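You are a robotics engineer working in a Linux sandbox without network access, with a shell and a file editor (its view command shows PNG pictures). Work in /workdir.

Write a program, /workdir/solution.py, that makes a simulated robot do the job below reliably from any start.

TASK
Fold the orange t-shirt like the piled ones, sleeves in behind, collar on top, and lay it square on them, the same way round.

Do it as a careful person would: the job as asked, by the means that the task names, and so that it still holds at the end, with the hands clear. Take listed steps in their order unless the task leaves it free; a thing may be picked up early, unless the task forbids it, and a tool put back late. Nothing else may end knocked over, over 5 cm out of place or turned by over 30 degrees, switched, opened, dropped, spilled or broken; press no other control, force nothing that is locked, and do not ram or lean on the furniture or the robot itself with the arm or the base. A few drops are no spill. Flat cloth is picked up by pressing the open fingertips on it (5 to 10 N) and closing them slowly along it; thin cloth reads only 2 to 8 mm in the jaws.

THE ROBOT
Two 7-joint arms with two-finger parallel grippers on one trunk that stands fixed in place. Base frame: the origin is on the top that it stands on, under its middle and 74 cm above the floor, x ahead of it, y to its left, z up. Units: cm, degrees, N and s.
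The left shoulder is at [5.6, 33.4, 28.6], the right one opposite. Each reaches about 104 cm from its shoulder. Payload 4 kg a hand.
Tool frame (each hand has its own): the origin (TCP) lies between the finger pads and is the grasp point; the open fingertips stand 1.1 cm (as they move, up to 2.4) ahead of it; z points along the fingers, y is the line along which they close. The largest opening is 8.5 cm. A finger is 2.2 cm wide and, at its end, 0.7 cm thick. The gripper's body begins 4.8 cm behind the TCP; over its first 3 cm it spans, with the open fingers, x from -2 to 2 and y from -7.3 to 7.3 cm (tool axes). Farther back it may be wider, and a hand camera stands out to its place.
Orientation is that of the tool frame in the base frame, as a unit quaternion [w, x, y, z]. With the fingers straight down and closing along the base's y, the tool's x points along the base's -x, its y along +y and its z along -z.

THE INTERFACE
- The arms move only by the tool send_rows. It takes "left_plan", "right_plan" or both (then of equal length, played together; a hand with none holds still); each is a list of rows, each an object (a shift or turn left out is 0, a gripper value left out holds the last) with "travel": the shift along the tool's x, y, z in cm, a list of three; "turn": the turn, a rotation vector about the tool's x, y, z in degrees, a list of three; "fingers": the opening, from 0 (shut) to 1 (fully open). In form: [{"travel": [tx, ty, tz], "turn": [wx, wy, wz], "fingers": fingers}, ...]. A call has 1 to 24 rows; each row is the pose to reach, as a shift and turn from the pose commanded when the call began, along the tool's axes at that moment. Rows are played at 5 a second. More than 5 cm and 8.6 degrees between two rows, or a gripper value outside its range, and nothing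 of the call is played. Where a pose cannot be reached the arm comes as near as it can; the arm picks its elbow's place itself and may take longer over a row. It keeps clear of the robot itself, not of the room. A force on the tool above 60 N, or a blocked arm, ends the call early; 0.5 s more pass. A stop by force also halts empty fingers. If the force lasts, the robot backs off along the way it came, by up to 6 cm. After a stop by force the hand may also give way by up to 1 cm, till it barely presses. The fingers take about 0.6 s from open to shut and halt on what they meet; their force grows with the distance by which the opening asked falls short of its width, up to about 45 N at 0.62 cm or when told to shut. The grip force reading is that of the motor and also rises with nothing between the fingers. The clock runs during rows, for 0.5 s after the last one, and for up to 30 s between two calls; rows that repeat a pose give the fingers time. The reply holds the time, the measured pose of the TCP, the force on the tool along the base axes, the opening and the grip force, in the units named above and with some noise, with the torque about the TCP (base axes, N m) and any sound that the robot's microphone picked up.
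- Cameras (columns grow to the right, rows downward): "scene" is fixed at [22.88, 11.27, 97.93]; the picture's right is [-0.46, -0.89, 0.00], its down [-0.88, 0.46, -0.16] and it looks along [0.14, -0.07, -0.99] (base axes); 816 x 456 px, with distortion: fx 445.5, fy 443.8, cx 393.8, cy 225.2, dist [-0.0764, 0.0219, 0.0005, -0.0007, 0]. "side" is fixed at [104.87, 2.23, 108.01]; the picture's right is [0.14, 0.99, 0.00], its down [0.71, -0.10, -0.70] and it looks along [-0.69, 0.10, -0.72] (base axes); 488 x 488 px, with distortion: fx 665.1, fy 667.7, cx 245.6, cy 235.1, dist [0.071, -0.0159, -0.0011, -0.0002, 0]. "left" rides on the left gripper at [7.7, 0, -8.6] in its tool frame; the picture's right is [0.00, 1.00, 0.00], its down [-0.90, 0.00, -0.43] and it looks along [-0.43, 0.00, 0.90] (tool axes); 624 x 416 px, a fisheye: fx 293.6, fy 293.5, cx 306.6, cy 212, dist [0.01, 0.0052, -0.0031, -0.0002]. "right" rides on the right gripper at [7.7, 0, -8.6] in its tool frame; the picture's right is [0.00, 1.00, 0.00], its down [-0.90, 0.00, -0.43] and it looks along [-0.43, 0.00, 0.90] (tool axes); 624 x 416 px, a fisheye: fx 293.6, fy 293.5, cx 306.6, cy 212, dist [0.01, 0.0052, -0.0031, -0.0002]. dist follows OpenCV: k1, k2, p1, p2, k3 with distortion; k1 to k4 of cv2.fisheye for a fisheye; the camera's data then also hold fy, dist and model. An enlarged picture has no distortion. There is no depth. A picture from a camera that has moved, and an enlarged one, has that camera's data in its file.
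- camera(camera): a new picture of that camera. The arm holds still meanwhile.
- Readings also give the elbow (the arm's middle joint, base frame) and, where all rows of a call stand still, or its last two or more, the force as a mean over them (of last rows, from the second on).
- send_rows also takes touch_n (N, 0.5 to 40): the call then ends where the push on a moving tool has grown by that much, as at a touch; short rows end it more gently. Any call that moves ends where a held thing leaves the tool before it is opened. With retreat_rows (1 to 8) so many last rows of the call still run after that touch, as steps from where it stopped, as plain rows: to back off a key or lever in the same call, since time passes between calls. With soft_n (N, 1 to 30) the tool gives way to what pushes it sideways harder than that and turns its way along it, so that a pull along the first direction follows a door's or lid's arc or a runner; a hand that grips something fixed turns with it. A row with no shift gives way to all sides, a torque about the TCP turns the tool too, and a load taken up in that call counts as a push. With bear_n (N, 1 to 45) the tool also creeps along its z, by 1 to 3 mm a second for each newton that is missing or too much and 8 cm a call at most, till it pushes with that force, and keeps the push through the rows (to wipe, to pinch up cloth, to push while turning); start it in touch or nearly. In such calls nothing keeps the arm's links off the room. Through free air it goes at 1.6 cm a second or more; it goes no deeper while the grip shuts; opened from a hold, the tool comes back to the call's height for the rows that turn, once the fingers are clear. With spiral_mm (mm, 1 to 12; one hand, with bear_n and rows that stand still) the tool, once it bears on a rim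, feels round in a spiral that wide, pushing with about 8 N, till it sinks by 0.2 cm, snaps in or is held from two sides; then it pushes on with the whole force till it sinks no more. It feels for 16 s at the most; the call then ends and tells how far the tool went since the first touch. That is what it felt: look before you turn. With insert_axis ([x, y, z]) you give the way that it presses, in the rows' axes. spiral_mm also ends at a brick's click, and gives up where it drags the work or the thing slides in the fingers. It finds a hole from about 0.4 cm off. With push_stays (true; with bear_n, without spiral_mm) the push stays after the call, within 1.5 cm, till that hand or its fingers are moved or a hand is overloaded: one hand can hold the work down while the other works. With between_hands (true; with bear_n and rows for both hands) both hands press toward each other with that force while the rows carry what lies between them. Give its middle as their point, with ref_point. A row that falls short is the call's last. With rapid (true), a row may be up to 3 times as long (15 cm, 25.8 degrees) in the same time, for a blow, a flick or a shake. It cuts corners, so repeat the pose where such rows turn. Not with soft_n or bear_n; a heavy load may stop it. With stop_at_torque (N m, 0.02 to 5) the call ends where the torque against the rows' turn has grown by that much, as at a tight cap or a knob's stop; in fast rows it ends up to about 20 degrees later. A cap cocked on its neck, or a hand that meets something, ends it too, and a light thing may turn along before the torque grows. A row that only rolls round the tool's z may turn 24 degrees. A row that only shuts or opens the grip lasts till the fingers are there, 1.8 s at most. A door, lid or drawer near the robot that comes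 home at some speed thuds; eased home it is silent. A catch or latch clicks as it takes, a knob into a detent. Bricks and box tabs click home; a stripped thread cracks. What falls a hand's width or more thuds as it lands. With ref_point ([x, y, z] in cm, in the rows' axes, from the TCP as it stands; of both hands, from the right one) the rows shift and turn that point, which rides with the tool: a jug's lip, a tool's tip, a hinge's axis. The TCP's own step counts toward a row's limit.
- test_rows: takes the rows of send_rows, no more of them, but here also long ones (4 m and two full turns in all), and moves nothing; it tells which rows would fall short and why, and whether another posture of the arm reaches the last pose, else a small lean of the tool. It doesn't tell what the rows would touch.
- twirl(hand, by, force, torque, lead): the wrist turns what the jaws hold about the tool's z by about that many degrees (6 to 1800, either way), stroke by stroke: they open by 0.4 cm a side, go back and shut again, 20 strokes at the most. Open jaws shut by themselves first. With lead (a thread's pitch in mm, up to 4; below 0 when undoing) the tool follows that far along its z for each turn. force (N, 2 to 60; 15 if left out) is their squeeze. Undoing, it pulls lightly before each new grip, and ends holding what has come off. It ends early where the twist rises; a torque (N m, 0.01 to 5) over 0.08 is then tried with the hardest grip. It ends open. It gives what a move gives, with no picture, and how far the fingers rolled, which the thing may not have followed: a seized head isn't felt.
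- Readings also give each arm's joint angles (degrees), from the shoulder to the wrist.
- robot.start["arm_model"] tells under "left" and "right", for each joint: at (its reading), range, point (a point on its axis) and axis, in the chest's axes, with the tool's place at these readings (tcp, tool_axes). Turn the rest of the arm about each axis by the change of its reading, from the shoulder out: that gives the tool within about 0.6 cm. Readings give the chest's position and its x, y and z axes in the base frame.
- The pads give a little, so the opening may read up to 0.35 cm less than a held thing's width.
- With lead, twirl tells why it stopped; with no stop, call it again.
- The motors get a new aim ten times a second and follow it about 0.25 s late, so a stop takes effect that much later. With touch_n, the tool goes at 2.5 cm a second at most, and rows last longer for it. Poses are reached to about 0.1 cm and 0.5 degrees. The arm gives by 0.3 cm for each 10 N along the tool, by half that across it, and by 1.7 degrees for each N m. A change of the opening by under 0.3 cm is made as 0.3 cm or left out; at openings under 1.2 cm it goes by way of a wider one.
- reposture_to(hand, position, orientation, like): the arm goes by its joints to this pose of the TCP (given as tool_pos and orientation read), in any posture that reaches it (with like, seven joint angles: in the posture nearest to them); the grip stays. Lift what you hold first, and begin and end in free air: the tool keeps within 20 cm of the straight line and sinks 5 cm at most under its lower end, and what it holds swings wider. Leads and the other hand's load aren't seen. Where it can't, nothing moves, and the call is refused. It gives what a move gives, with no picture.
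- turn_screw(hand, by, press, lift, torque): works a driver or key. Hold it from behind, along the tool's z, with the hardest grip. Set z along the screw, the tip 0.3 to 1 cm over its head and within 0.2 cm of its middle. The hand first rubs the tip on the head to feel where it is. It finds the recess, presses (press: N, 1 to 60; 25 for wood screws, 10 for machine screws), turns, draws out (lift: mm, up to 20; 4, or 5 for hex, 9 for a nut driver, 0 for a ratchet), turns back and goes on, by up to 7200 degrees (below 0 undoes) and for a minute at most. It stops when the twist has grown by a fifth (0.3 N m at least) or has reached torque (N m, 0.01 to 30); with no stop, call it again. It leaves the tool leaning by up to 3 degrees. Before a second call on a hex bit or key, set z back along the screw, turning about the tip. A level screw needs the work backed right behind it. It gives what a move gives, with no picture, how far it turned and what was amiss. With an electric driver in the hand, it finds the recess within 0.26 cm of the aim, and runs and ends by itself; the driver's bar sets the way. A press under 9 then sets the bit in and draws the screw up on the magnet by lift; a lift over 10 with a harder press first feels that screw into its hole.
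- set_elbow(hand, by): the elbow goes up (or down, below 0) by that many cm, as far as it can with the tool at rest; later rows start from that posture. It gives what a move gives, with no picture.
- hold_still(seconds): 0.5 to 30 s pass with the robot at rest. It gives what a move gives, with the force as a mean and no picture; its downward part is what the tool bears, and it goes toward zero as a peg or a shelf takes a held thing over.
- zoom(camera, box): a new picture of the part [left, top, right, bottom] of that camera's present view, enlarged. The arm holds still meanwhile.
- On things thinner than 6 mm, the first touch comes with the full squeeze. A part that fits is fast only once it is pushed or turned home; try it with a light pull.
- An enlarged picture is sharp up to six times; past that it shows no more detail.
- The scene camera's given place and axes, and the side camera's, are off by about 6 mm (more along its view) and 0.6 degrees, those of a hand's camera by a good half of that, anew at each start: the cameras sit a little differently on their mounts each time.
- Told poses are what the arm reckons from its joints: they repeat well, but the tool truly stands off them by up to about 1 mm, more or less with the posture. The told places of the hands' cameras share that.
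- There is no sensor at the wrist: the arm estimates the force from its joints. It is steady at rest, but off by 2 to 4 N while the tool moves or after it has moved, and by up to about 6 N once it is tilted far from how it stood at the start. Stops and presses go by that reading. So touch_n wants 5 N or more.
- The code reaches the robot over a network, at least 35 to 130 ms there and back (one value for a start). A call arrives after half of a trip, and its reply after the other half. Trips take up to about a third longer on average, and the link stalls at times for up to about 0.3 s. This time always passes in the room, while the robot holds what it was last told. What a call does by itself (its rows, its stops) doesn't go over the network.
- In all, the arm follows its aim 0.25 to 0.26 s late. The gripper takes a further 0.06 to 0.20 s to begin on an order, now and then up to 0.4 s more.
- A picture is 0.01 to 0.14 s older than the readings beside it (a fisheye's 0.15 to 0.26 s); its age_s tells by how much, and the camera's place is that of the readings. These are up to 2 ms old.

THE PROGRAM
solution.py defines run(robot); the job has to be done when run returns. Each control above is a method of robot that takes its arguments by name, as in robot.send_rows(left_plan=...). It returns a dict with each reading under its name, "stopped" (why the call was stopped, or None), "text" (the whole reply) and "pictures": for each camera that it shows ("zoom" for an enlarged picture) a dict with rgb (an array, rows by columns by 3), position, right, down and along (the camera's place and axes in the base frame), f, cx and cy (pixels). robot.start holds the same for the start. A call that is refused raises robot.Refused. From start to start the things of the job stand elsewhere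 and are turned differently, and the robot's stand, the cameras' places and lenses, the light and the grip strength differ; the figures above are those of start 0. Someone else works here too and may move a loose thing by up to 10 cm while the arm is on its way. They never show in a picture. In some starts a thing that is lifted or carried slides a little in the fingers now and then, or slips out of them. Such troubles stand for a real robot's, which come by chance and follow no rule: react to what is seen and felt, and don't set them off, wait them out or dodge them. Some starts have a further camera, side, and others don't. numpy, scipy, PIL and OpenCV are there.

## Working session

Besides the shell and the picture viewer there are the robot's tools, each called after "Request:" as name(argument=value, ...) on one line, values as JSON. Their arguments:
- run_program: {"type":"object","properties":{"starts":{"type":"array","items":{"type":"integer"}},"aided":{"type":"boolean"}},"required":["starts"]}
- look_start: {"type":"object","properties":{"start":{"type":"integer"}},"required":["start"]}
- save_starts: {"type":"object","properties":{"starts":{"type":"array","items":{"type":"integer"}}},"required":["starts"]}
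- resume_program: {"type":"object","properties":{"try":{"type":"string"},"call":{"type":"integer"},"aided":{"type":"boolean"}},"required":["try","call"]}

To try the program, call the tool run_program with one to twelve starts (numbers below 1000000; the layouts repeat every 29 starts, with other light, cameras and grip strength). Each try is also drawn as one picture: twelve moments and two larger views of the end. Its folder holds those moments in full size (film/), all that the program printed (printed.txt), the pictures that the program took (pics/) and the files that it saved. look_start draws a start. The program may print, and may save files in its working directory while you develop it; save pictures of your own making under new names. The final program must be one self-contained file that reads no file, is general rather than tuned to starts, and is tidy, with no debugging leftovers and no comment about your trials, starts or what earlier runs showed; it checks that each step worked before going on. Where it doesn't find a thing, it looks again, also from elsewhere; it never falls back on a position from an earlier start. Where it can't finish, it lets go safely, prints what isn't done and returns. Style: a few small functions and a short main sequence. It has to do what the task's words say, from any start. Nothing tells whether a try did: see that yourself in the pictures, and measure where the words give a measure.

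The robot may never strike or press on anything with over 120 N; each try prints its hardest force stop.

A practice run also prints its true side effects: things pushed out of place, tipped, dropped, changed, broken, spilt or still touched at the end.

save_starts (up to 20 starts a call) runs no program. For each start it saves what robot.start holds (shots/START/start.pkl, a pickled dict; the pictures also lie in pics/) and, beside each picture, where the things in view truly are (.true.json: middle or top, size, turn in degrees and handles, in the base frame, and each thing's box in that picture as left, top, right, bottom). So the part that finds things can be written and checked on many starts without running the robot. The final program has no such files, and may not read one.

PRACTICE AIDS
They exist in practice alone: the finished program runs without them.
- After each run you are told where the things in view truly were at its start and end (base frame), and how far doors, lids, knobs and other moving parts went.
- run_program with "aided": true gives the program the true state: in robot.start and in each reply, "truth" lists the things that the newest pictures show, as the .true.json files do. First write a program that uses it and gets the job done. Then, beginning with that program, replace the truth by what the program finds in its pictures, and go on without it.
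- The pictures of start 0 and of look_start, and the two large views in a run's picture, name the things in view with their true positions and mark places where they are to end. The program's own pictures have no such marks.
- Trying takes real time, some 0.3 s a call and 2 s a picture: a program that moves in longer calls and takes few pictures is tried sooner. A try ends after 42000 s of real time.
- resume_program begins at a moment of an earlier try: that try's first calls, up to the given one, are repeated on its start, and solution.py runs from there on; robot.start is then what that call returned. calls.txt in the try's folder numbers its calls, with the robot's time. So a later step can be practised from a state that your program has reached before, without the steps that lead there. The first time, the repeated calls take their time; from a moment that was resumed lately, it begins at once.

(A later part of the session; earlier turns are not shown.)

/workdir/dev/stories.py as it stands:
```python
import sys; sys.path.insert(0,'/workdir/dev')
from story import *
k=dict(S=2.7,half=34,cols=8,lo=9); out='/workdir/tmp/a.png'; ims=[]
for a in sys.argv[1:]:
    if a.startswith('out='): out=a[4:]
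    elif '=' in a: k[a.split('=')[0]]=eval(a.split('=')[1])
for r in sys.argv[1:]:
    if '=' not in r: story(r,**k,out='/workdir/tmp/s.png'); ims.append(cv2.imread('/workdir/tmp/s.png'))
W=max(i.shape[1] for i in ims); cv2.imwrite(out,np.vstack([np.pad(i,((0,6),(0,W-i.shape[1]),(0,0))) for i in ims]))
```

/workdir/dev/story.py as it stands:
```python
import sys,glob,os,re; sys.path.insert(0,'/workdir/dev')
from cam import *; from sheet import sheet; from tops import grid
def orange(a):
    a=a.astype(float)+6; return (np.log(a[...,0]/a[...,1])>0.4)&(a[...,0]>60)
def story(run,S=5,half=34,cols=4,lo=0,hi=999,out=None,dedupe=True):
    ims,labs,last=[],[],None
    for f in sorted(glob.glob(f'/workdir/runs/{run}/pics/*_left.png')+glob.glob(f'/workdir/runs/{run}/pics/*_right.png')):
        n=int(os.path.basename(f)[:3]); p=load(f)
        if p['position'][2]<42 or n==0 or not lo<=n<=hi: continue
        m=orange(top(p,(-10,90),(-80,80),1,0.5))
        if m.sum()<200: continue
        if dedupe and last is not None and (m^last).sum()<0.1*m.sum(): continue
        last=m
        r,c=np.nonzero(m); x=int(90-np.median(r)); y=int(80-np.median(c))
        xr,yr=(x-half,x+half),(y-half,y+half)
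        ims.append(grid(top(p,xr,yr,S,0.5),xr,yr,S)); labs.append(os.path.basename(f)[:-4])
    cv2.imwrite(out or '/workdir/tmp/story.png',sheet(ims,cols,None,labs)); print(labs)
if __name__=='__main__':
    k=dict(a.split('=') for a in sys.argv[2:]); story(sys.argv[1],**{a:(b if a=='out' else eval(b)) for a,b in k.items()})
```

```bash
cd /workdir; sed -n 360,700p src/d_job.py
```

```text
    """The frame at the point of the outline with the best score, among those that fingers can be set on."""
    ring = outline(shirt)
    hindrance = 4 * over(2.5 - lookup(scene.edge, ring)) + 2 * over(1.5 - lookup(scene.clear, ring))
    return corner_at(shirt, ring[np.argmax(score(ring) - hindrance)])


def broad_corner(scene, shirt):
    middle, rounded = MAP[shirt].mean(), depth_in(morph(shirt, cv2.MORPH_OPEN, 3))
    return outermost(scene, shirt, lambda ring: np.abs(ring - middle) + 0.8 * lookup(rounded, ring))


def next_corner(scene, shirt, held, rounds):
    """A corner to try: after a round that failed, the far end of that round or else one that was not held."""
    if not held:
        return broad_corner(scene, shirt)
    if rounds % 3:
        return outermost(scene, shirt, lambda ring: np.abs(ring - held[0]) - np.abs(ring - held[1]) / 2)
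    middle = MAP[shirt].mean()
    return outermost(scene, shirt, lambda ring: np.abs(ring - middle) - over(12 - np.abs(ring - np.c_[held])).sum(0))


def draw_out(rig, scene, shirt, corner, twist):
    """Lift the shirt by a corner and trail it along the table; give the frame of that corner."""
    hold, sites, stops = Frame(corner.world(-NEAR_INSET), corner.ahead), scene.sites(), laying_stops(42, 6)
    ends = [sites.origin, sites.world(-39)]
    costs = scene.effort(*ends[::-1 if scene.pile.frame.ahead.real < 0 else 1]) + scene.crowding(sites.world(TRAILED))
    costs += 3 * scene.brink(sites.world(np.array([-24, -36, -48])), 14) + scene.aloof(sites.world(-22))
    stop_places, results = sites.world(stops[0][::2]), []
    for hand in HANDS:
        def planner(site):
            return cheapest([plan_ways({hand: way}, (0, -15, 15)) for way in solo_ways(hold, site, stops, twist)])

        carrying = reach_cost(hand, stop_places) + scene.straying(stop_places, stops[1][::2])
        results.append(choose_site(sites, costs + carrying.sum(1) + reach_cost(hand, hold.origin), planner))
    _, site, ways = cheapest(results)
    pinch(rig, scene, ways, shirt, LIGHT)
    hang(rig, ways)
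    carry(rig, ways, HANGING + 1)
    let_go(rig)
    return site


def stretch(rig, scene, ways):
    """Draw the hands apart till the hanging cloth is taut, and fit the rest of their ways to that width."""
    def apart():
        return abs(place_of(rig.pose("left") - rig.pose("right")))

    planned = place_of(ways["left"][-1] - ways["right"][-1])
    outward = make_pose(unit(planned) * (52 - apart()) / 2, 0, 0)
    rig.move({"left": [rig.pose("left") + outward], "right": [rig.pose("right") - outward]}, touch_n=5)
    rig.call("hold_still", seconds=0.5)
    check_held(rig)
    change, results = unit(planned) * (apart() - 1) - planned, []
    for share in (0.5, 0.25, 0.75, 0, 1):
        moved = {hand: make_pose(place_of(ways[hand]) + part * change, *ways[hand].T[2:4])[HANGING:]
                 for hand, part in zip(HANDS, (share, share - 1))}
        cost, moved = plan_ways(moved)
        results.append((cost + abs(share - 0.5) + scene.effort(*(place_of(moved[hand][-1:]) for hand in HANDS)), moved))
    return cheapest(results)[1]


def opening_cost(scene, sites, stops, nearward, leftward):
    """How awkward it is to lay the opened shirt at these sites, with its near end and the left hand to those sides."""
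    shoulders = [sites.world(-8 + 22 * nearward), sites.world(-23 + 8 * nearward)]
    cloth = sites.world(OPENED.real + nearward * OPENED.imag)
    return (carrying_cost(scene, sites, stops, 23 * leftward) + scene.crowding(cloth) + scene.aloof(sites.world(-13))
            + scene.effort(*shoulders[::1 if nearward == leftward else -1]) + 1.5 * nearward.imag)


def plan_opening(scene, near, far):
    """The best site and ways for laying the shirt down by the holds at its two ends."""
    span, sites, stops, results = near.origin - far.origin, scene.sites(), laying_stops(32, 3), []
    for nearward, leftward in itertools.product((1j, -1j), repeat=2):
        hold, left = Frame(far.origin + span / 2, unit(span) / nearward), leftward * abs(span) / 2

        def planner(site):
            ways = pair_ways(hold, 0, site, stops, left, 46 / abs(span))
            for hand, corner in zip(HANDS, (near, far) if nearward == leftward else (far, near)):
                ways[hand][0, 3] += np.clip(bearing((corner.ahead / span) ** 2) / 2, -45, 45)
            return plan_ways(ways, (0, -20, 20))

        if pair_cost(hold.world(left), hold.world(-left)) < pair_cost(hold.world(-left), hold.world(left)) + 3:
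            turning = np.abs(sites.ahead - hold.ahead)[:, 0] ** 2 / 2
            results.append(choose_site(sites, opening_cost(scene, sites, stops, nearward, leftward) + turning, planner))
    return cheapest(results)[1:]


def open_out(rig, scene, trail):
    """Take both ends of the trailed shirt, hang it taut and lay it down; give its likely frame and the places held."""
    shirt = look_for_shirt(rig, trail.world(-20)).shirt
    near = outermost(scene, shirt, lambda ring: trail.local(ring).real - np.abs(trail.local(ring).imag) / 4)
    far = outermost(scene, shirt, lambda ring: np.abs(ring - near.origin))
    near, far = Frame(near.world(-NEAR_INSET), near.ahead), Frame(far.world(-FAR_INSET), far.ahead)
    site, ways = plan_opening(scene, near, far)
    pinch(rig, scene, ways, shirt, LIGHT)
    rig.squeeze()
    hang(rig, ways)
    laying = stretch(rig, scene, ways)
    carry(rig, laying)
    let_go(rig, 2 * site.ahead)
    order = sorted(HANDS, key=lambda hand: abs(place_of(ways[hand][0]) - near.origin))
    return Frame(site.world(8), site.ahead), [place_of(laying[hand][-1]) for hand in order]


def edge_hold(scene, shirt, frame, grip):
    """A hold for two hands just inside the cloth's edge ahead of a frame, and the local place of its left end."""
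    local = frame.local(MAP[morph(shirt, cv2.MORPH_OPEN, 1)])
    holds = frame.world(local - grip.inset)
    hindrance = (over(3 - np.abs(lookup(scene.clear, frame.world(local - 1)))) ** 2
                 + over(4.2 - lookup(scene.edge, holds)) ** 2 + 4 * over(1.2 - lookup(depth_in(shirt), holds)) ** 2)
    score = local.real - 1.5 * hindrance
    left, right = (holds[np.argmax(score - 1.3 * np.abs(side * local.imag - grip.across))] for side in (1, -1))
    return Frame((left + right) / 2, unit(left - right) / 1j), 1j * abs(left - right) / 2


def spread(rig, scene, shirt, frame, grip, turn_over=False):
    """Lift the shirt by one end and lay it where it can be folded; give its likely frame, or None if out of reach."""
    from_middle = grip.along - HEM.real / 2
    end, (flats, folding), results = np.sign(from_middle), scene.folding, []
    hold, across = edge_hold(scene, shirt, Frame(frame.origin, end * frame.ahead), grip)
    outward, hold = hold.ahead, Frame(hold.origin, -hold.ahead if turn_over else hold.ahead)
    sites = Frame(flats.world(grip.along), end * flats.ahead)
    stops = laying_stops(abs(from_middle) - HEM.real / 2, 3, 5)
    for left in (across, -across):
        def planner(site):
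            return plan_ways(pair_ways(hold, -outward, site, stops, left), (0, -25, 25, -55, 55))

        carrying = carrying_cost(scene, sites, stops, left) + pair_cost(hold.world(left), hold.world(-left))
        results.append(choose_site(sites, folding + 0.3 * carrying, planner, 6))
    _, site, ways = cheapest(results)
    if not is_safe(ways):
        return None
    pinch(rig, scene, ways, shirt, FIRM, outward)
    hang(rig, ways)
    carry(rig, ways, HANGING + 1)
    let_go(rig, 4 * site.ahead)
    return scene.note_use(Frame(site.world(-end * grip.along), end * site.ahead))


def sleeves_aside(scene, shirt, frame):
    """Tell that no sleeve lies on the body: each one shows beside it, or hangs over the table's edge."""
    local = frame.local(MAP[shirt])
    return all(area((side * local.imag > HEM.imag + 1) & (local.real > WAIST)) > 9
               or lookup(scene.edge, frame.world(-12 + 18j * side)) < 1 for side in (1, -1))


def ready_to_fold(scene, view, frame, lifts):
    """Tell if the flat shirt lies face up and at a good enough site; less will do after several lifts."""
    return (area(view.printed) > 10 and (lifts > 2 or sleeves_aside(scene, view.shirt, frame))
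            and folding_cost(scene, frame) < scene.folding[1].min() + 10 + 10 * lifts)


def ends_in_shape(scene, shirt, guess):
    """The grips at those ends of the shirt that can be made out, each with the frame which that end gives."""
    skirt_misfit, skirt = likeliest_match(shirt, SKIRT, guess, scene.edge < 0.5)
    upper_misfit, upper = match(shirt, YOKE, guess)
    if upper_misfit > 0.35 or abs(upper.origin - guess.origin) > 6:
        upper_misfit, upper = cheapest([match(shirt, edges) for edges in (UPPER_EDGE, mirrored(UPPER_EDGE))])
    return [(BY_HEM, skirt)] * int(skirt_misfit < 0.74) + [(BY_SHOULDERS, upper)] * int(upper_misfit < 0.73)


def free_edge(shirt, held):
    """The frame of a shirt whose hem would run from the corner that hung lowest to the nearer place held."""
    ring = outline(shirt)
    lowest = ring[np.argmax(np.abs(((ring - held[0]) / (held[1] - held[0])).imag))]
    corner = ring[np.argmax(np.abs(ring - lowest) - 0.7 * np.abs(ring - min(held, key=lambda at: abs(at - lowest))))]
    ahead = 1j * unit(lowest - corner) * np.sign(((MAP[shirt].mean() - lowest) / (lowest - corner)).imag)
    return Frame((lowest + corner) / 2 - HEM.real * ahead, ahead)


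def spread_by_any(rig, scene, view, ends):
    """Spread the shirt by the first end in reach, turning it over if it lies face down; give the grip and its frame."""
    for grip, frame in ends:
        face_down = area(view.printed) < 1.5 and frame.local(MAP[view.shirt]).real.max() > -6
        laid = spread(rig, scene, view.shirt, frame, grip, face_down)
        if laid:
            return grip, laid
    return None, None


def lay_flat(rig, scene, guess):
    """Get the shirt to lie flat, face up, at a good site; give its frame, at the neck."""
    held, rounds, lifts, grip = [], 0, 0, None
    while rig.time() < TIME_LIMIT:
        view = look_for_shirt(rig, guess.world(-21))
        ends = sorted(ends_in_shape(scene, view.shirt, guess), key=lambda end: end[0] == grip)
        misfit, whole = match(view.shirt, SKIRT + YOKE)
        flat = misfit < 1 and BY_HEM in dict(ends)
        if flat and ready_to_fold(scene, view, whole, lifts):
            return whole
        if flat:
            ends = [(BY_HEM, whole), (BY_SHOULDERS, whole)]
        elif lifts > 3 or area(view.shirt) < 600:
            ends = []
        elif held and not lifts:
            ends.append((BY_HEM, free_edge(view.shirt, held)))
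        (grip, guess), lifts = spread_by_any(rig, scene, view, ends), lifts + 1
        if not grip:
            trail = draw_out(rig, scene, view.shirt, next_corner(scene, view.shirt, held, rounds), TWISTS[rounds % 3])
            (guess, held), rounds, lifts = open_out(rig, scene, trail), rounds + 1, 0
    raise Impasse("the shirt would not lie flat")


# ---------------------------------------------------------------- folding

WAIST_GRIP = 5.5  # how far from its middle the strip is held
NARROWEST = 15  # a strip that is narrower than this has folds in it
SLACK, ROLL = 0.4, 12  # while it hangs the hands close in and roll inward, which keeps the tucked sides in
LAST_STOP = -8.7  # where along the pile the waist is set down
ROUNDING = 1.1  # by how much a folded shirt is larger than its top looks


def shape(left, right):
    """The edges that show of a shirt that is that wide to either side of its middle."""
    hem = HEM.real + 1j * np.array([left, left, -right, -right]) + [17, 0, 0, 17]
    return [[-1.3 - 8j, *NECKLINE, -1.3 + 8j], hem]


def centred(shirt, frame):
    """The frame swung about the middle of the hem till it runs through that of the collar."""
    unlikeness, neck = find_collar(shirt, frame)
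    return Frame(neck, unit(neck - frame.world(HEM.real))) if unlikeness < 1 else frame


def tuck(rig, scene, shirt, frame, side, drag):
    """Lift one fold line till the side beyond it hangs free, and lay the line back with that side underneath."""
    outward, local = 1j * side * frame.ahead, frame.local(MAP[shirt])
    line = local.real[np.abs(local.imag - side * (FOLD - 1)) < 1]
    ends = min(np.percentile(line, 99.5) - 2.7, COLLAR_END + 1), line.min() + 2
    inward, heights = np.array([0, 4.2, 14, 7, -drag]), [0, 10.4, 16, 8, 1.2]
    ways = [make_pose(frame.world(end + 1j * side * fold) - inward * outward, heights, bearing(frame.ahead))
            for end, fold in zip(ends, (FOLD - TAPER, FOLD + TAPER))]
    _, ways = cheapest([plan_ways(dict(zip(order, ways)), (0, -12, 12)) for order in (HANDS, HANDS[::-1])])
    pinch(rig, scene, ways, shirt, FIRM)
    carry(rig, ways, 1, 3)
    carry(rig, ways, 3, step=3)
    let_go(rig, outward)


def plan_piling(pile, hold):
    """The cost and the ways of bringing a strip onto the pile, held to either side of the middle of its waist."""
    length, shares = -WAIST - 1, np.array([1, 1, 0.5, 0])
    stops = LAST_STOP + length * shares, PILE_TOP + length * shares + [3, 0, 1.2, 2.4]
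    ways = pair_ways(hold, 0, pile, stops, 1j * WAIST_GRIP * np.sign(pile.ahead.real))
    inward = np.r_[0, np.ones(len(shares) + 2), 0.5] * unit(place_of(ways["right"] - ways["left"]))
    closing_in = make_pose(SLACK * inward, 0, 0, ROLL * inward)
    return plan_ways({"left": ways["left"] + closing_in, "right": ways["right"] - closing_in}, (0,), range(-40, 41, 10))


def pile_up(rig, scene, shirt, strip):
    """Lift the strip by its waist, so that it hangs doubled, and lay it on the pile with the collar half on top."""
    if not look_for_pile(rig, scene, scene.pile.frame.origin):
        raise Setback("the pile is not in full view")
    waist, local = strip.length / 2 + WAIST, strip.frame.local(MAP[shirt])
    middle = local.imag[np.abs(local.real - waist) < 2].mean()
    _, ways = plan_piling(scene.pile.frame, Frame(strip.frame.world(waist + 1j * middle), strip.frame.ahead))
    pinch(rig, scene, ways, shirt, DEEP)
    hang(rig, ways)
    carry(rig, ways, HANGING + 1, step=2.5)
    let_go(rig, -2.5 * scene.pile.frame.ahead, 3.5)


def fold_and_pile(rig, scene, frame):
    """Tuck both sides under, sleeves and all, till nothing stands out; then double the strip onto the pile."""
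    widths = {1: HEM.imag, -1: HEM.imag}
    for _ in range(6):
        shirt = look_for_shirt(rig, frame.world(-20), 0.6).shirt
        misfit, frame = match(shirt, shape(*widths.values()), frame)
        if misfit > 1.4 or area(shirt & (np.abs(frame.local(MAP).real - WAIST) < 2)) / 4 < NARROWEST:
            break
        frame = centred(shirt, frame)
        across = frame.local(MAP[shirt]).imag
        standing_out = [side for side in widths if (side * across).max() > STRIP + 1.6]
        with recovering(rig, scene):
            if not standing_out:
                return pile_up(rig, scene, shirt, box_round(shirt, frame.ahead))
            side = max(standing_out, key=widths.get)
            tuck(rig, scene, shirt, frame, side, drag=1 if widths[-side] > STRIP else 0)
            widths[side] = STRIP
    raise Setback("the shirt is out of shape")


def flaws_of(view, pile):
    """What may be amiss with the piled shirt, each as a share of what would still pass."""
    ring, beside = pile.frame.local(outline(view.shirt)), morph(view.shirt, cv2.MORPH_DILATE, 6)
    overhangs = np.array([xy(ring).max(0), -xy(ring).min(0)]) - (np.array(pile[1:]) + ROUNDING) / 2
    flanks = [side * ring.imag[(side * ring.imag > 5) & (np.abs(ring.real) < 9)] for side in (1, -1)]
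    unlikeness, neck = find_collar(view.shirt, Frame(pile.frame.world(pile.length / 2), pile.frame.ahead))
    middle = (ring.imag.min() + ring.imag.max()) / 2
    return {"its edges are off those of the pile": np.abs(overhangs).max() / 2.5,
            "its size is not that of the others": np.abs(overhangs.sum(0)).max() / 2.5,
            "something sticks out": max(flank.max() - np.median(flank) if len(flank) else 9 for flank in flanks) / 1.5,
            "it is not smooth": creasing(view, pile.frame) / 0.12,
            "it is not square": (1 - area(view.shirt) / np.ptp(xy(ring), axis=0).prod()) / 0.2,
            "its front and collar do not show on top": unlikeness if area(view.printed) > 20 else 9,
            "its collar is off the middle": abs(pile.frame.local(neck).imag - middle) / 2.5,
            "the pile shows beside it": area(view.blue & beside) / 70}


def inspect(rig, scene):
    """A view of the piled shirt, its worst flaw and how grave that is."""
    view = look_for_shirt(rig, scene.pile.frame.origin, PILE_TOP + 1.8)
    return view, *max(flaws_of(view, scene.pile).items(), key=lambda flaw: flaw[1])


# ---------------------------------------------------------------- the job

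FUSSY_TILL, LAST_REFOLD, TIME_LIMIT = 350, 900, 1400  # s; while there is time, only a clear pass will do


def do_job(rig):
    """Go through the steps, anew after a setback, till the shirt lies neatly on the pile."""
    scene = guess = None
    for _ in range(20):
        with recovering(rig, scene):
            if not scene:
                scene, guess = survey(rig)
                continue
            fold_and_pile(rig, scene, lay_flat(rig, scene, guess))
            view, flaw, gravity = inspect(rig, scene)
            if gravity < np.interp(rig.time(), [FUSSY_TILL, LAST_REFOLD], [0.8, 1]):
                return
            if rig.time() > LAST_REFOLD:
                raise Impasse("the shirt lies on the pile, but " + flaw)
            print("Folding again:", flaw)
            folded = box_round(view.shirt, scene.pile.frame.ahead).frame
            guess = spread(rig, scene, view.shirt, folded, BY_NECK) or Frame(folded.world(21), folded.ahead)
    raise Impasse("the shirt is not folded on the pile")


def run(robot):
    try:
        do_job(Rig(robot))
        print("The shirt lies folded on the pile.")
    except Impasse as reason:
        print("Not done:", reason)
```

```bash
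cd /workdir; ls runs/024_start577 | head; grep -n "other arm" runs/02[2-4]*/log.txt | cut -c1-260 | head -30; cat tmp/h6.py; cat tmp/f10.py
```

```text
calls.txt
film
film.png
log.txt
pics
printed.txt
solution.py
runs/023_start545/log.txt:270:200 t377.3 w7795 spread/hang/carry  | l [23.1,-15.9,41.5,-104.1,-11.3,-36.5] F[-0,1,-0] w0.31 ff8 q[9,14,-55,85,-18,60,49] | r [-1.6,-27.7,40.6,-4.6,-35.2,-0.1] F[1,-1,1] w0.39 ff7 q[-100,-52,-21,113,21,118,93] !! None ['right han
runs/023_start548/log.txt:349:263 t483.6 w8618 pile_up/pinch/press_and_close  | l [31.9,-23.6,2,21.1,11.2,0.7] F[-1,-1,-0] w6.05 ff0 q[59,58,-26,69,40,59,-116] !! stopped in row 1 (left hand): the force on the tool changed by as much as was asked (hand on the 
runs/023_start548/log.txt:350:264 t485.2 w8657 pile_up/pinch/press_and_close  | r [38.8,-22.3,0.4,18.7,-19.2,-5] F[1,-3,1] w6.05 ff0 q[10,45,-11,104,8,52,-6] !! stopped in row 1 (right hand): the force on the tool changed by as much as was asked (hand on the o
runs/024_start577/log.txt:141:103 t190.8 w3800 pile_up/pinch/press_and_close  | r [36.7,-27,0.8,0.2,-20,-0] F[0,-3,4] w6.01 ff0 q[12,42,6,111,-8,48,-0] !! stopped in row 1 (right hand): the force on the tool changed by as much as was asked (hand on the other a
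runs/024_start577/log.txt:315:235 t431.9 w6988 pile_up/pinch/press_and_close  | l [27.6,-25.8,1.9,17.9,1.2,-1.7] F[-1,-1,0] w6.01 ff0 q[72,56,5,66,-5,56,-85] !! stopped in row 1 (left hand): the force on the tool changed by as much as was asked (hand on the ot
runs/024_start577/log.txt:320:240 t441.8 w7339 pile_up/pinch/press_and_close  | l [28.7,-26.2,0.4,15.3,2.1,0] F[-1,-2,0] w6.03 ff0 q[57,63,-30,61,33,63,-104] !! stopped in row 1 (left hand): the force on the tool changed by as much as was asked (hand on the ot
import sys,pickle; sys.path.insert(0,'/workdir/dev')
import mock,numpy as np
from cam import load
S=mock.load()
for o in pickle.load(open('/workdir/tmp/piled.pkl','rb')):
    v=S.read_view(load(o['f']),S.PILE_TOP+1.8); b=S.Box(S.Frame(complex(*o['est'][:2]),S.heading(o['est'][2])),*o['est'][3:])
    f=S.flaws_of(v,b); print(o['run'].ljust(13),*['%.2f'%x for x in f.values()],'REFOLD' if max(f.values())>.8 else '')
print(list(f))
"""all piled results, enlarged with local contrast; pickles the views"""
import sys,glob,os,re,ast,pickle; sys.path.insert(0,'/workdir/dev')
from fin import *
out=[]
for d in sorted(glob.glob('/workdir/runs/0[12][0-9]_start*')):
    run=os.path.basename(d)
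    if run<sys.argv[1] or not os.path.exists(d+'/log.txt'): continue
    L=open(d+'/log.txt').read().split('\n'); F=[f for f in sorted(glob.glob(d+'/pics/*.png')) if not os.path.basename(f).startswith('000') and re.search('left|right',os.path.basename(f))]; k=0; T=None
    for l in L:
        m=re.match(r'\d+ t\S+ w\d+ (\S+) (left|right)( TRUTH own (\S+) neck (\S+) open \S+ top (\S+)|$)',l)
        if m: last=F[k] if k<len(F) else None,m; k+=1
        m=re.match(r'   pile True \((\S+),(\S+)\) (\S+) (\S+) x (\S+)',l)
        if m: est=[float(a) for a in m.groups()]
        if l.startswith('   ALL ['): T={t['name'].split()[-2]:t for t in ast.literal_eval(l[7:])}
        if l.startswith('   flaws') and T and 'blue' in T:
            f,m=last; out.append(dict(run=run,f=f,est=est,T=T,neck=ast.literal_eval(m[5]),own=ast.literal_eval(m[4]),flaws=l))
pickle.dump(out,open('/workdir/tmp/piled.pkl','wb')); print(len(out))
ims=[];labs=[]
for o in out:
    b=o['T']['blue']; c=complex(*b['centre'][:2]); a=heading(b['yaw']+90); a*=np.sign((heading(o['est'][2])/a).real)
    im=rect(load(o['f']),c,a,5.5,11,16); ims.append(boxes(im,11,16)); labs.append(o['run'].replace('start','')+' '+os.path.basename(o['f'])[:3])
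cv2.imwrite('/workdir/tmp/a.png',sheet(ims,5,None,labs))
```

```bash
cd /workdir; python3 dev/brief.py 024_start566 2>&1 | cut -c1-230 | tail -120
```

```text
== 024_start566

11 t36 [1.74 1.73 1.27 1.26 1.18 1.97] draw_out r(22,-3,2)3.0 
13 t40 [] draw_out r(22,-3,0)0.42 ->r(30,-50) 
27 t65 [] open_out l(24,-12,2)3.04 r(29,-50,2)2.96 
30 t71 [] open_out l(24,-12,1)0.42 r(29,-51,0)0.57 taut42 ->l(14,-10) r(7,-51) 
46 t102 [0.54 0.54 0.57 1.23 1.26 1.35] spread l(40,-25,2)3.5 r(33,-51,2)3.57 
49 t107 [] spread l(38,-25,0)0.42 r(32,-51,0)0.46 ->l(19,1) r(46,1) 
63 t136 [0.54 0.54 0.21 0.73 RFT] spread l(19,-2,2)3.57 r(46,-3,2)3.5 
66 t141 [] spread l(19,-4,0)0.46 r(45,-4,0)0.3 ->l(54,-25) r(37,-45) 
83 t175 [0.53 0.53 0.24 0.79 RTT 0.75 0.10] tuck l(9,-17,2)3.57 r(37,-40,2)3.53 
86 t180 [] tuck l(9,-17,0)0.3 r(37,-40,0)0.3 ->l(8,-18) r(36,-42) 
99 t201 [0.86 0.13] tuck l(18,-5,2)3.5 r(47,-28,2)3.5 
102 t206 [] tuck l(18,-5,0)0.42 r(47,-28,0)0.49 ->l(18,-4) r(48,-28) <box (27.1,-22.7) 142.0 43.4 x 19.3> 
117 t230 [0.79 0.12] pile_up l(31,-19,3)6.04 r(24,-28,2)6.04 
120 t236 [] pile_up l(32,-19,1)0.72 r(25,-28,1)0.8 ->l(42,11) r(37,2) <flaws {edges: 0.58, size: 0.95, sticks: 0.64, smooth: 0.37, square: 0.72, front: 0.2, collar: 0.81, pile: 0.0}> <Folding again: its size is not that of the oth
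137 t265 [0.12] spread l(26,22,6)3.53 r(20,10,6)3.57 
140 t270 [] spread l(27,21,5)0.11 r(21,10,5)0.65 
142 t274 [] spread l(26,20,6)5.09 
144 t277 [] spread l(27,19,5)0.42 ->l(9,-12) r(9,-23) 
159 t313 [1.29 1.23 0.94 1.13 1.07 1.40] draw_out l(7,-19,2)3.0 
161 t317 [] draw_out l(7,-19,0)0.3 ->l(45,-38) 
175 t346 [] open_out l(14,-12,2)3.0 r(45,-37,2)3.0 
178 t351 [] open_out l(14,-12,0)0.19 r(45,-37,0)0.46 taut46 ->l(15,-7) r(7,-52) 
194 t382 [1.71 0.96 0.56 1.20 1.05 1.41] spread l(18,-6,2)3.5 r(36,-27,2)3.53 
197 t387 [] spread l(17,-8,0)0.42 r(36,-27,0)0.53 ->l(51,-36) r(27,-49) 
212 t422 [0.34 0.33 0.53 1.07 1.03 0.62 RFF] spread l(48,-32,3)3.5 r(26,-47,2)3.57 
215 t427 [] spread l(47,-32,1)0.23 r(26,-46,1)0.46 ->l(49,-41) r(25,-50) 
230 t460 [0.34 0.34 0.51 0.85 0.88 0.57 RFF] spread l(46,-40,3)3.53 r(22,-47,2)3.5 
233 t465 [] spread l(46,-40,1)0.46 r(22,-46,0)0.3 ->l(50,-36) r(28,-49) 
249 t499 [0.64 0.64 0.48 0.82 0.90 0.78 RTF 0.79 0.50] tuck l(20,-10,2)3.5 r(32,-45,2)3.53 
252 t504 [] tuck l(20,-10,0)0.27 r(32,-45,0)0.57 ->l(18,-10) r(30,-46) 
266 t529 [1.35 0.33] tuck l(32,-7,2)3.53 r(46,-37,2)3.5 
269 t534 [] tuck l(32,-7,0)0.49 r(46,-37,0)0.61 ->l(33,-6) r(46,-36) <box (32.8,-25.5) 108.4 43.3 x 18.1> 
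284 t558 [0.89 0.60] pile_up l(39,-25,2)6.04 r(28,-28,2)6.08 
287 t564 [] pile_up l(39,-25,1)0.46 r(29,-28,1)0.72 ->l(42,11) r(37,2) <flaws {edges: 0.57, size: 0.31, sticks: 0.86, smooth: 0.52, square: 0.8, front: 0.79, collar: 0.45, pile: 0.0}> <The shirt lies folded on the pile.>
```

```bash
cd /workdir; python3 dev/stories.py 024_start566 S=5 cols=6; sed -n 132,146p runs/024_start577/log.txt | cut -c1-420; echo; sed -n 308,324p runs/024_start577/log.txt | cut -c1-420
```

```text
['011_right', '029_right', '053_right', '073_right', '095_right', '114_right', '131_right', '134_left', '155_left', '180_right', '197_right', '217_right', '236_right', '255_right', '272_right', '293_right', '310_right', '312_left', '333_left']
96 t181.9 w3660 look_at/unwind/settle  | l [25,4.8,46.1,-56,2.9,-4.8] F[-1,-0,0] w8.53 ff0 q[38,1,-18,73,0,100,0]
97 t181.9 w3662 pile_up/look_for_pile/look_at left TRUTH own [[35.5,-5.9,0.2],[26.7,-6.4,0.2],[32.6,-39.7,0.5],[25.5,-40.1,0.2]] neck [29.5,-48.5,0.2] open 0.51 top 2.9
   pile True (24.6,6.0) 155.5 21.8 x 18.1
   piling 44.3
98 t185.6 w3670 pinch/hover_over/travel  | l [25.8,-27,12,0.1,0,0] F[-2,2,2] w6.01 ff0 q[68,52,-9,55,8,73,-76] | r [36.8,-27,12.3,-0.2,-20.1,-0.1] F[0,-0,0] w6.01 ff0 q[13,28,7,106,-6,66,-3]
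99 t185.6 w3672 pile_up/pinch/hover_over left TRUTH own [[35.5,-5.9,0.2],[26.7,-6.4,0.2],[32.6,-39.7,0.5],[25.5,-40.1,0.2]] neck [29.5,-48.5,0.2] open 0.51 top 2.9
100 t185.6 w3674 pile_up/pinch/hover_over right TRUTH own [[35.5,-5.9,0.2],[26.7,-6.4,0.2],[32.6,-39.7,0.5],[25.5,-40.1,0.2]] neck [29.5,-48.5,0.2] open 0.51 top 2.9
101 t187.0 w3682 pile_up/pinch/press_and_close  | l [25.8,-27,2,0,0.1,-0.1] F[-1,2,-1] w6.01 ff0 q[68,59,-8,61,8,61,-76] | r [36.7,-27,2.4,0.1,-19.9,0.1] F[1,-2,0] w6.01 ff0 q[12,40,6,111,-8,50,-0]
102 t189.1 w3736 pile_up/pinch/press_and_close  | l [25.8,-27.1,-0.1,0,0.1,-0.1] F[-1,3,0] w6.03 ff0 q[68,60,-8,62,8,59,-76] !! stopped in row 1 (left hand): TOUCH li 
103 t190.8 w3800 pile_up/pinch/press_and_close  | r [36.7,-27,0.8,0.2,-20,-0] F[0,-3,4] w6.01 ff0 q[12,42,6,111,-8,48,-0] !! stopped in row 1 (right hand): the force on the tool changed by as much as was asked (hand on the other arm);  
104 t192.9 w3889 pile_up/pinch/press_and_close  | l [25.9,-27.2,0.4,0.1,-0.6,-0.3] F[-2,2,9] w0.8 ff14 q[68,60,-8,61,8,59,-76] | r [36.9,-27,0.8,0.2,-19.7,-0] F[0,-0,-2] w0.32 ff6 q[12,42,6,111,-8,48,-0]
105 t196.3 w3997 pile_up/hang/carry  | l [20.2,-7.3,31,-47.9,-0.6,-16.1] F[-1,1,0] w0.71 ff12 q[45,6,-22,98,-5,62,-17] | r [27,-14.6,31.5,-47.7,-29.3,14.7] F[1,-1,-1] w0.32 ff6 q[24,12,11,97,-23,97,-58]
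106 t199.6 w4095 pile_up/hang/carry  | l [14.9,16.1,29,-114.4,-27.1,-1.1] F[1,-0,1] w0.71 ff11 q[29,0,-5,112,-16,90,84] | r [10.6,6.9,29.1,-114.8,-30,49.2] F[5,1,-1] w0.32 ff6 q[37,6,-2,133,-72,61,-104]
107 t199.6 w4099 pile_up/pile_up/hang scene TRUTH own [[10.8,2.6,9.1],[12.8,12.8,10.9],[12.2,9.6,15.2],[10.3,6.5,9.8]] neck [8.6,15.6,9.9] open 0.13 top 31.4
108 t199.6 w4103 pile_up/pile_up/hang side TRUTH own [[11.5,2.3,9.2],[13,12.9,10.9],[12.6,9.6,15.2],[11,6.2,9.9]] neck [9.2,15.4,9.8] open 0.13 top 31.4

230 t425.3 w6953 pile_up/look_for_pile/look_at left TRUTH own [[32,-4.6,0.2],[23,-6.2,0.2],[39.7,-36.3,0.5],[31.2,-39.2,0.1]] neck [38.6,-45.8,0.2] open 0.49 top 2.6
   pile False (24.6,5.8) 154.1 21.8 x 18.2
   piling 45.9
231 t429.2 w6961 pinch/hover_over/travel  | l [27.7,-25.6,12,18.6,0.8,-1.8] F[-5,20,2] w6.01 ff0 q[72,49,5,61,-4,68,-86] | r [38.2,-24.2,12.1,16.1,-19.8,-3.3] F[3,-20,-3] w6.03 ff0 q[12,31,-2,102,-1,67,2]
232 t429.2 w6962 pile_up/pinch/hover_over left TRUTH own [[32,-4.6,0.2],[23,-6.2,0.2],[39.7,-36.3,0.5],[31.2,-39.2,0.1]] neck [38.6,-45.8,0.2] open 0.49 top 2.6
233 t429.2 w6964 pile_up/pinch/hover_over right TRUTH own [[32,-4.6,0.2],[23,-6.2,0.2],[39.7,-36.3,0.5],[31.2,-39.2,0.1]] neck [38.6,-45.8,0.2] open 0.49 top 2.6
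234 t430.5 w6970 pile_up/pinch/press_and_close  | l [27.5,-25.1,2,16.9,0.5,-1] F[-5,30,6] w6.01 ff0 q[72,56,5,67,-5,56,-84] | r [38.1,-24.3,2.2,15.5,-19,-4] F[5,-29,-8] w6.03 ff0 q[13,41,-2,107,0,52,1]
235 t431.9 w6988 pile_up/pinch/press_and_close  | l [27.6,-25.8,1.9,17.9,1.2,-1.7] F[-1,-1,0] w6.01 ff0 q[72,56,5,66,-5,56,-85] !! stopped in row 1 (left hand): the force on the tool changed by as much as was asked (hand on the other arm); t 
236 t433.8 w7017 pile_up/pinch/press_and_close  | r [38.2,-23.8,0.2,14.9,-19.1,-5.1] F[-0,-1,4] w6.03 ff0 q[15,44,-1,106,1,49,-1] !! stopped in row 1 (right hand): TOUCH l 
237 t435.4 w7066 pile_up/pinch/press_and_close  | l [27.8,-25.7,1.9,17.2,0.9,-1.1] F[0,0,-1] w0.0 ff23 q[72,56,5,65,-4,57,-84] | r [38.4,-23.8,0.7,15.2,-18.8,-5.1] F[0,-2,15] w0.88 ff13 q[15,43,-1,106,1,50,-1]
238 t439.2 w7240 pile_up/pile_up/pinch  | l [27.8,-25.7,4.9,17.2,1,-1] F[-2,1,0] w6.03 ff0 q[56,59,-33,63,32,65,-105]
239 t440.0 w7271 pile_up/pinch/press_and_close  | l [28.8,-26,2.1,15.1,0.6,0.1] F[-3,-1,6] w6.03 ff0 q[56,62,-32,60,32,65,-102]
240 t441.8 w7339 pile_up/pinch/press_and_close  | l [28.7,-26.2,0.4,15.3,2.1,0] F[-1,-2,0] w6.03 ff0 q[57,63,-30,61,33,63,-104] !! stopped in row 1 (left hand): the force on the tool changed by as much as was asked (hand on the other arm); t 
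241 t443.9 w7399 pile_up/pinch/press_and_close  | l [28.9,-26.2,0.5,15.3,2,0.3] F[-1,-0,3] w0.43 ff30 q[57,63,-30,61,32,63,-103]
242 t448.0 w7507 pile_up/hang/carry  | l [20.8,-6,31.5,-40.3,0.9,-16.1] F[0,2,-2] w0.43 ff30 q[6,11,-68,98,6,62,-34] | r [27.7,-12.4,31.4,-40.3,-26.4,18.5] F[2,-0,-1] w0.64 ff24 q[14,11,-2,98,-24,92,-53]
243 t451.6 w7588 pile_up/hang/carry  | l [14.9,16.1,28.9,-114.9,-26.9,-0.8] F[-2,0,-2] w0.43 ff30 q[-30,42,-109,111,13,87,28] | r [10.6,6.9,28.7,-114.9,-30.1,48.8] F[3,1,-2] w0.64 ff23 q[28,6,-12,133,-72,60,-105]
244 t451.6 w7590 pile_up/pile_up/hang scene TRUTH own [[10.8,9.7,10.3],[16,15.8,8.7],[8.9,9,16.2],[14.6,14,15.4]] neck [8.7,12.1,10.3] open 0.1 top 31.3
```

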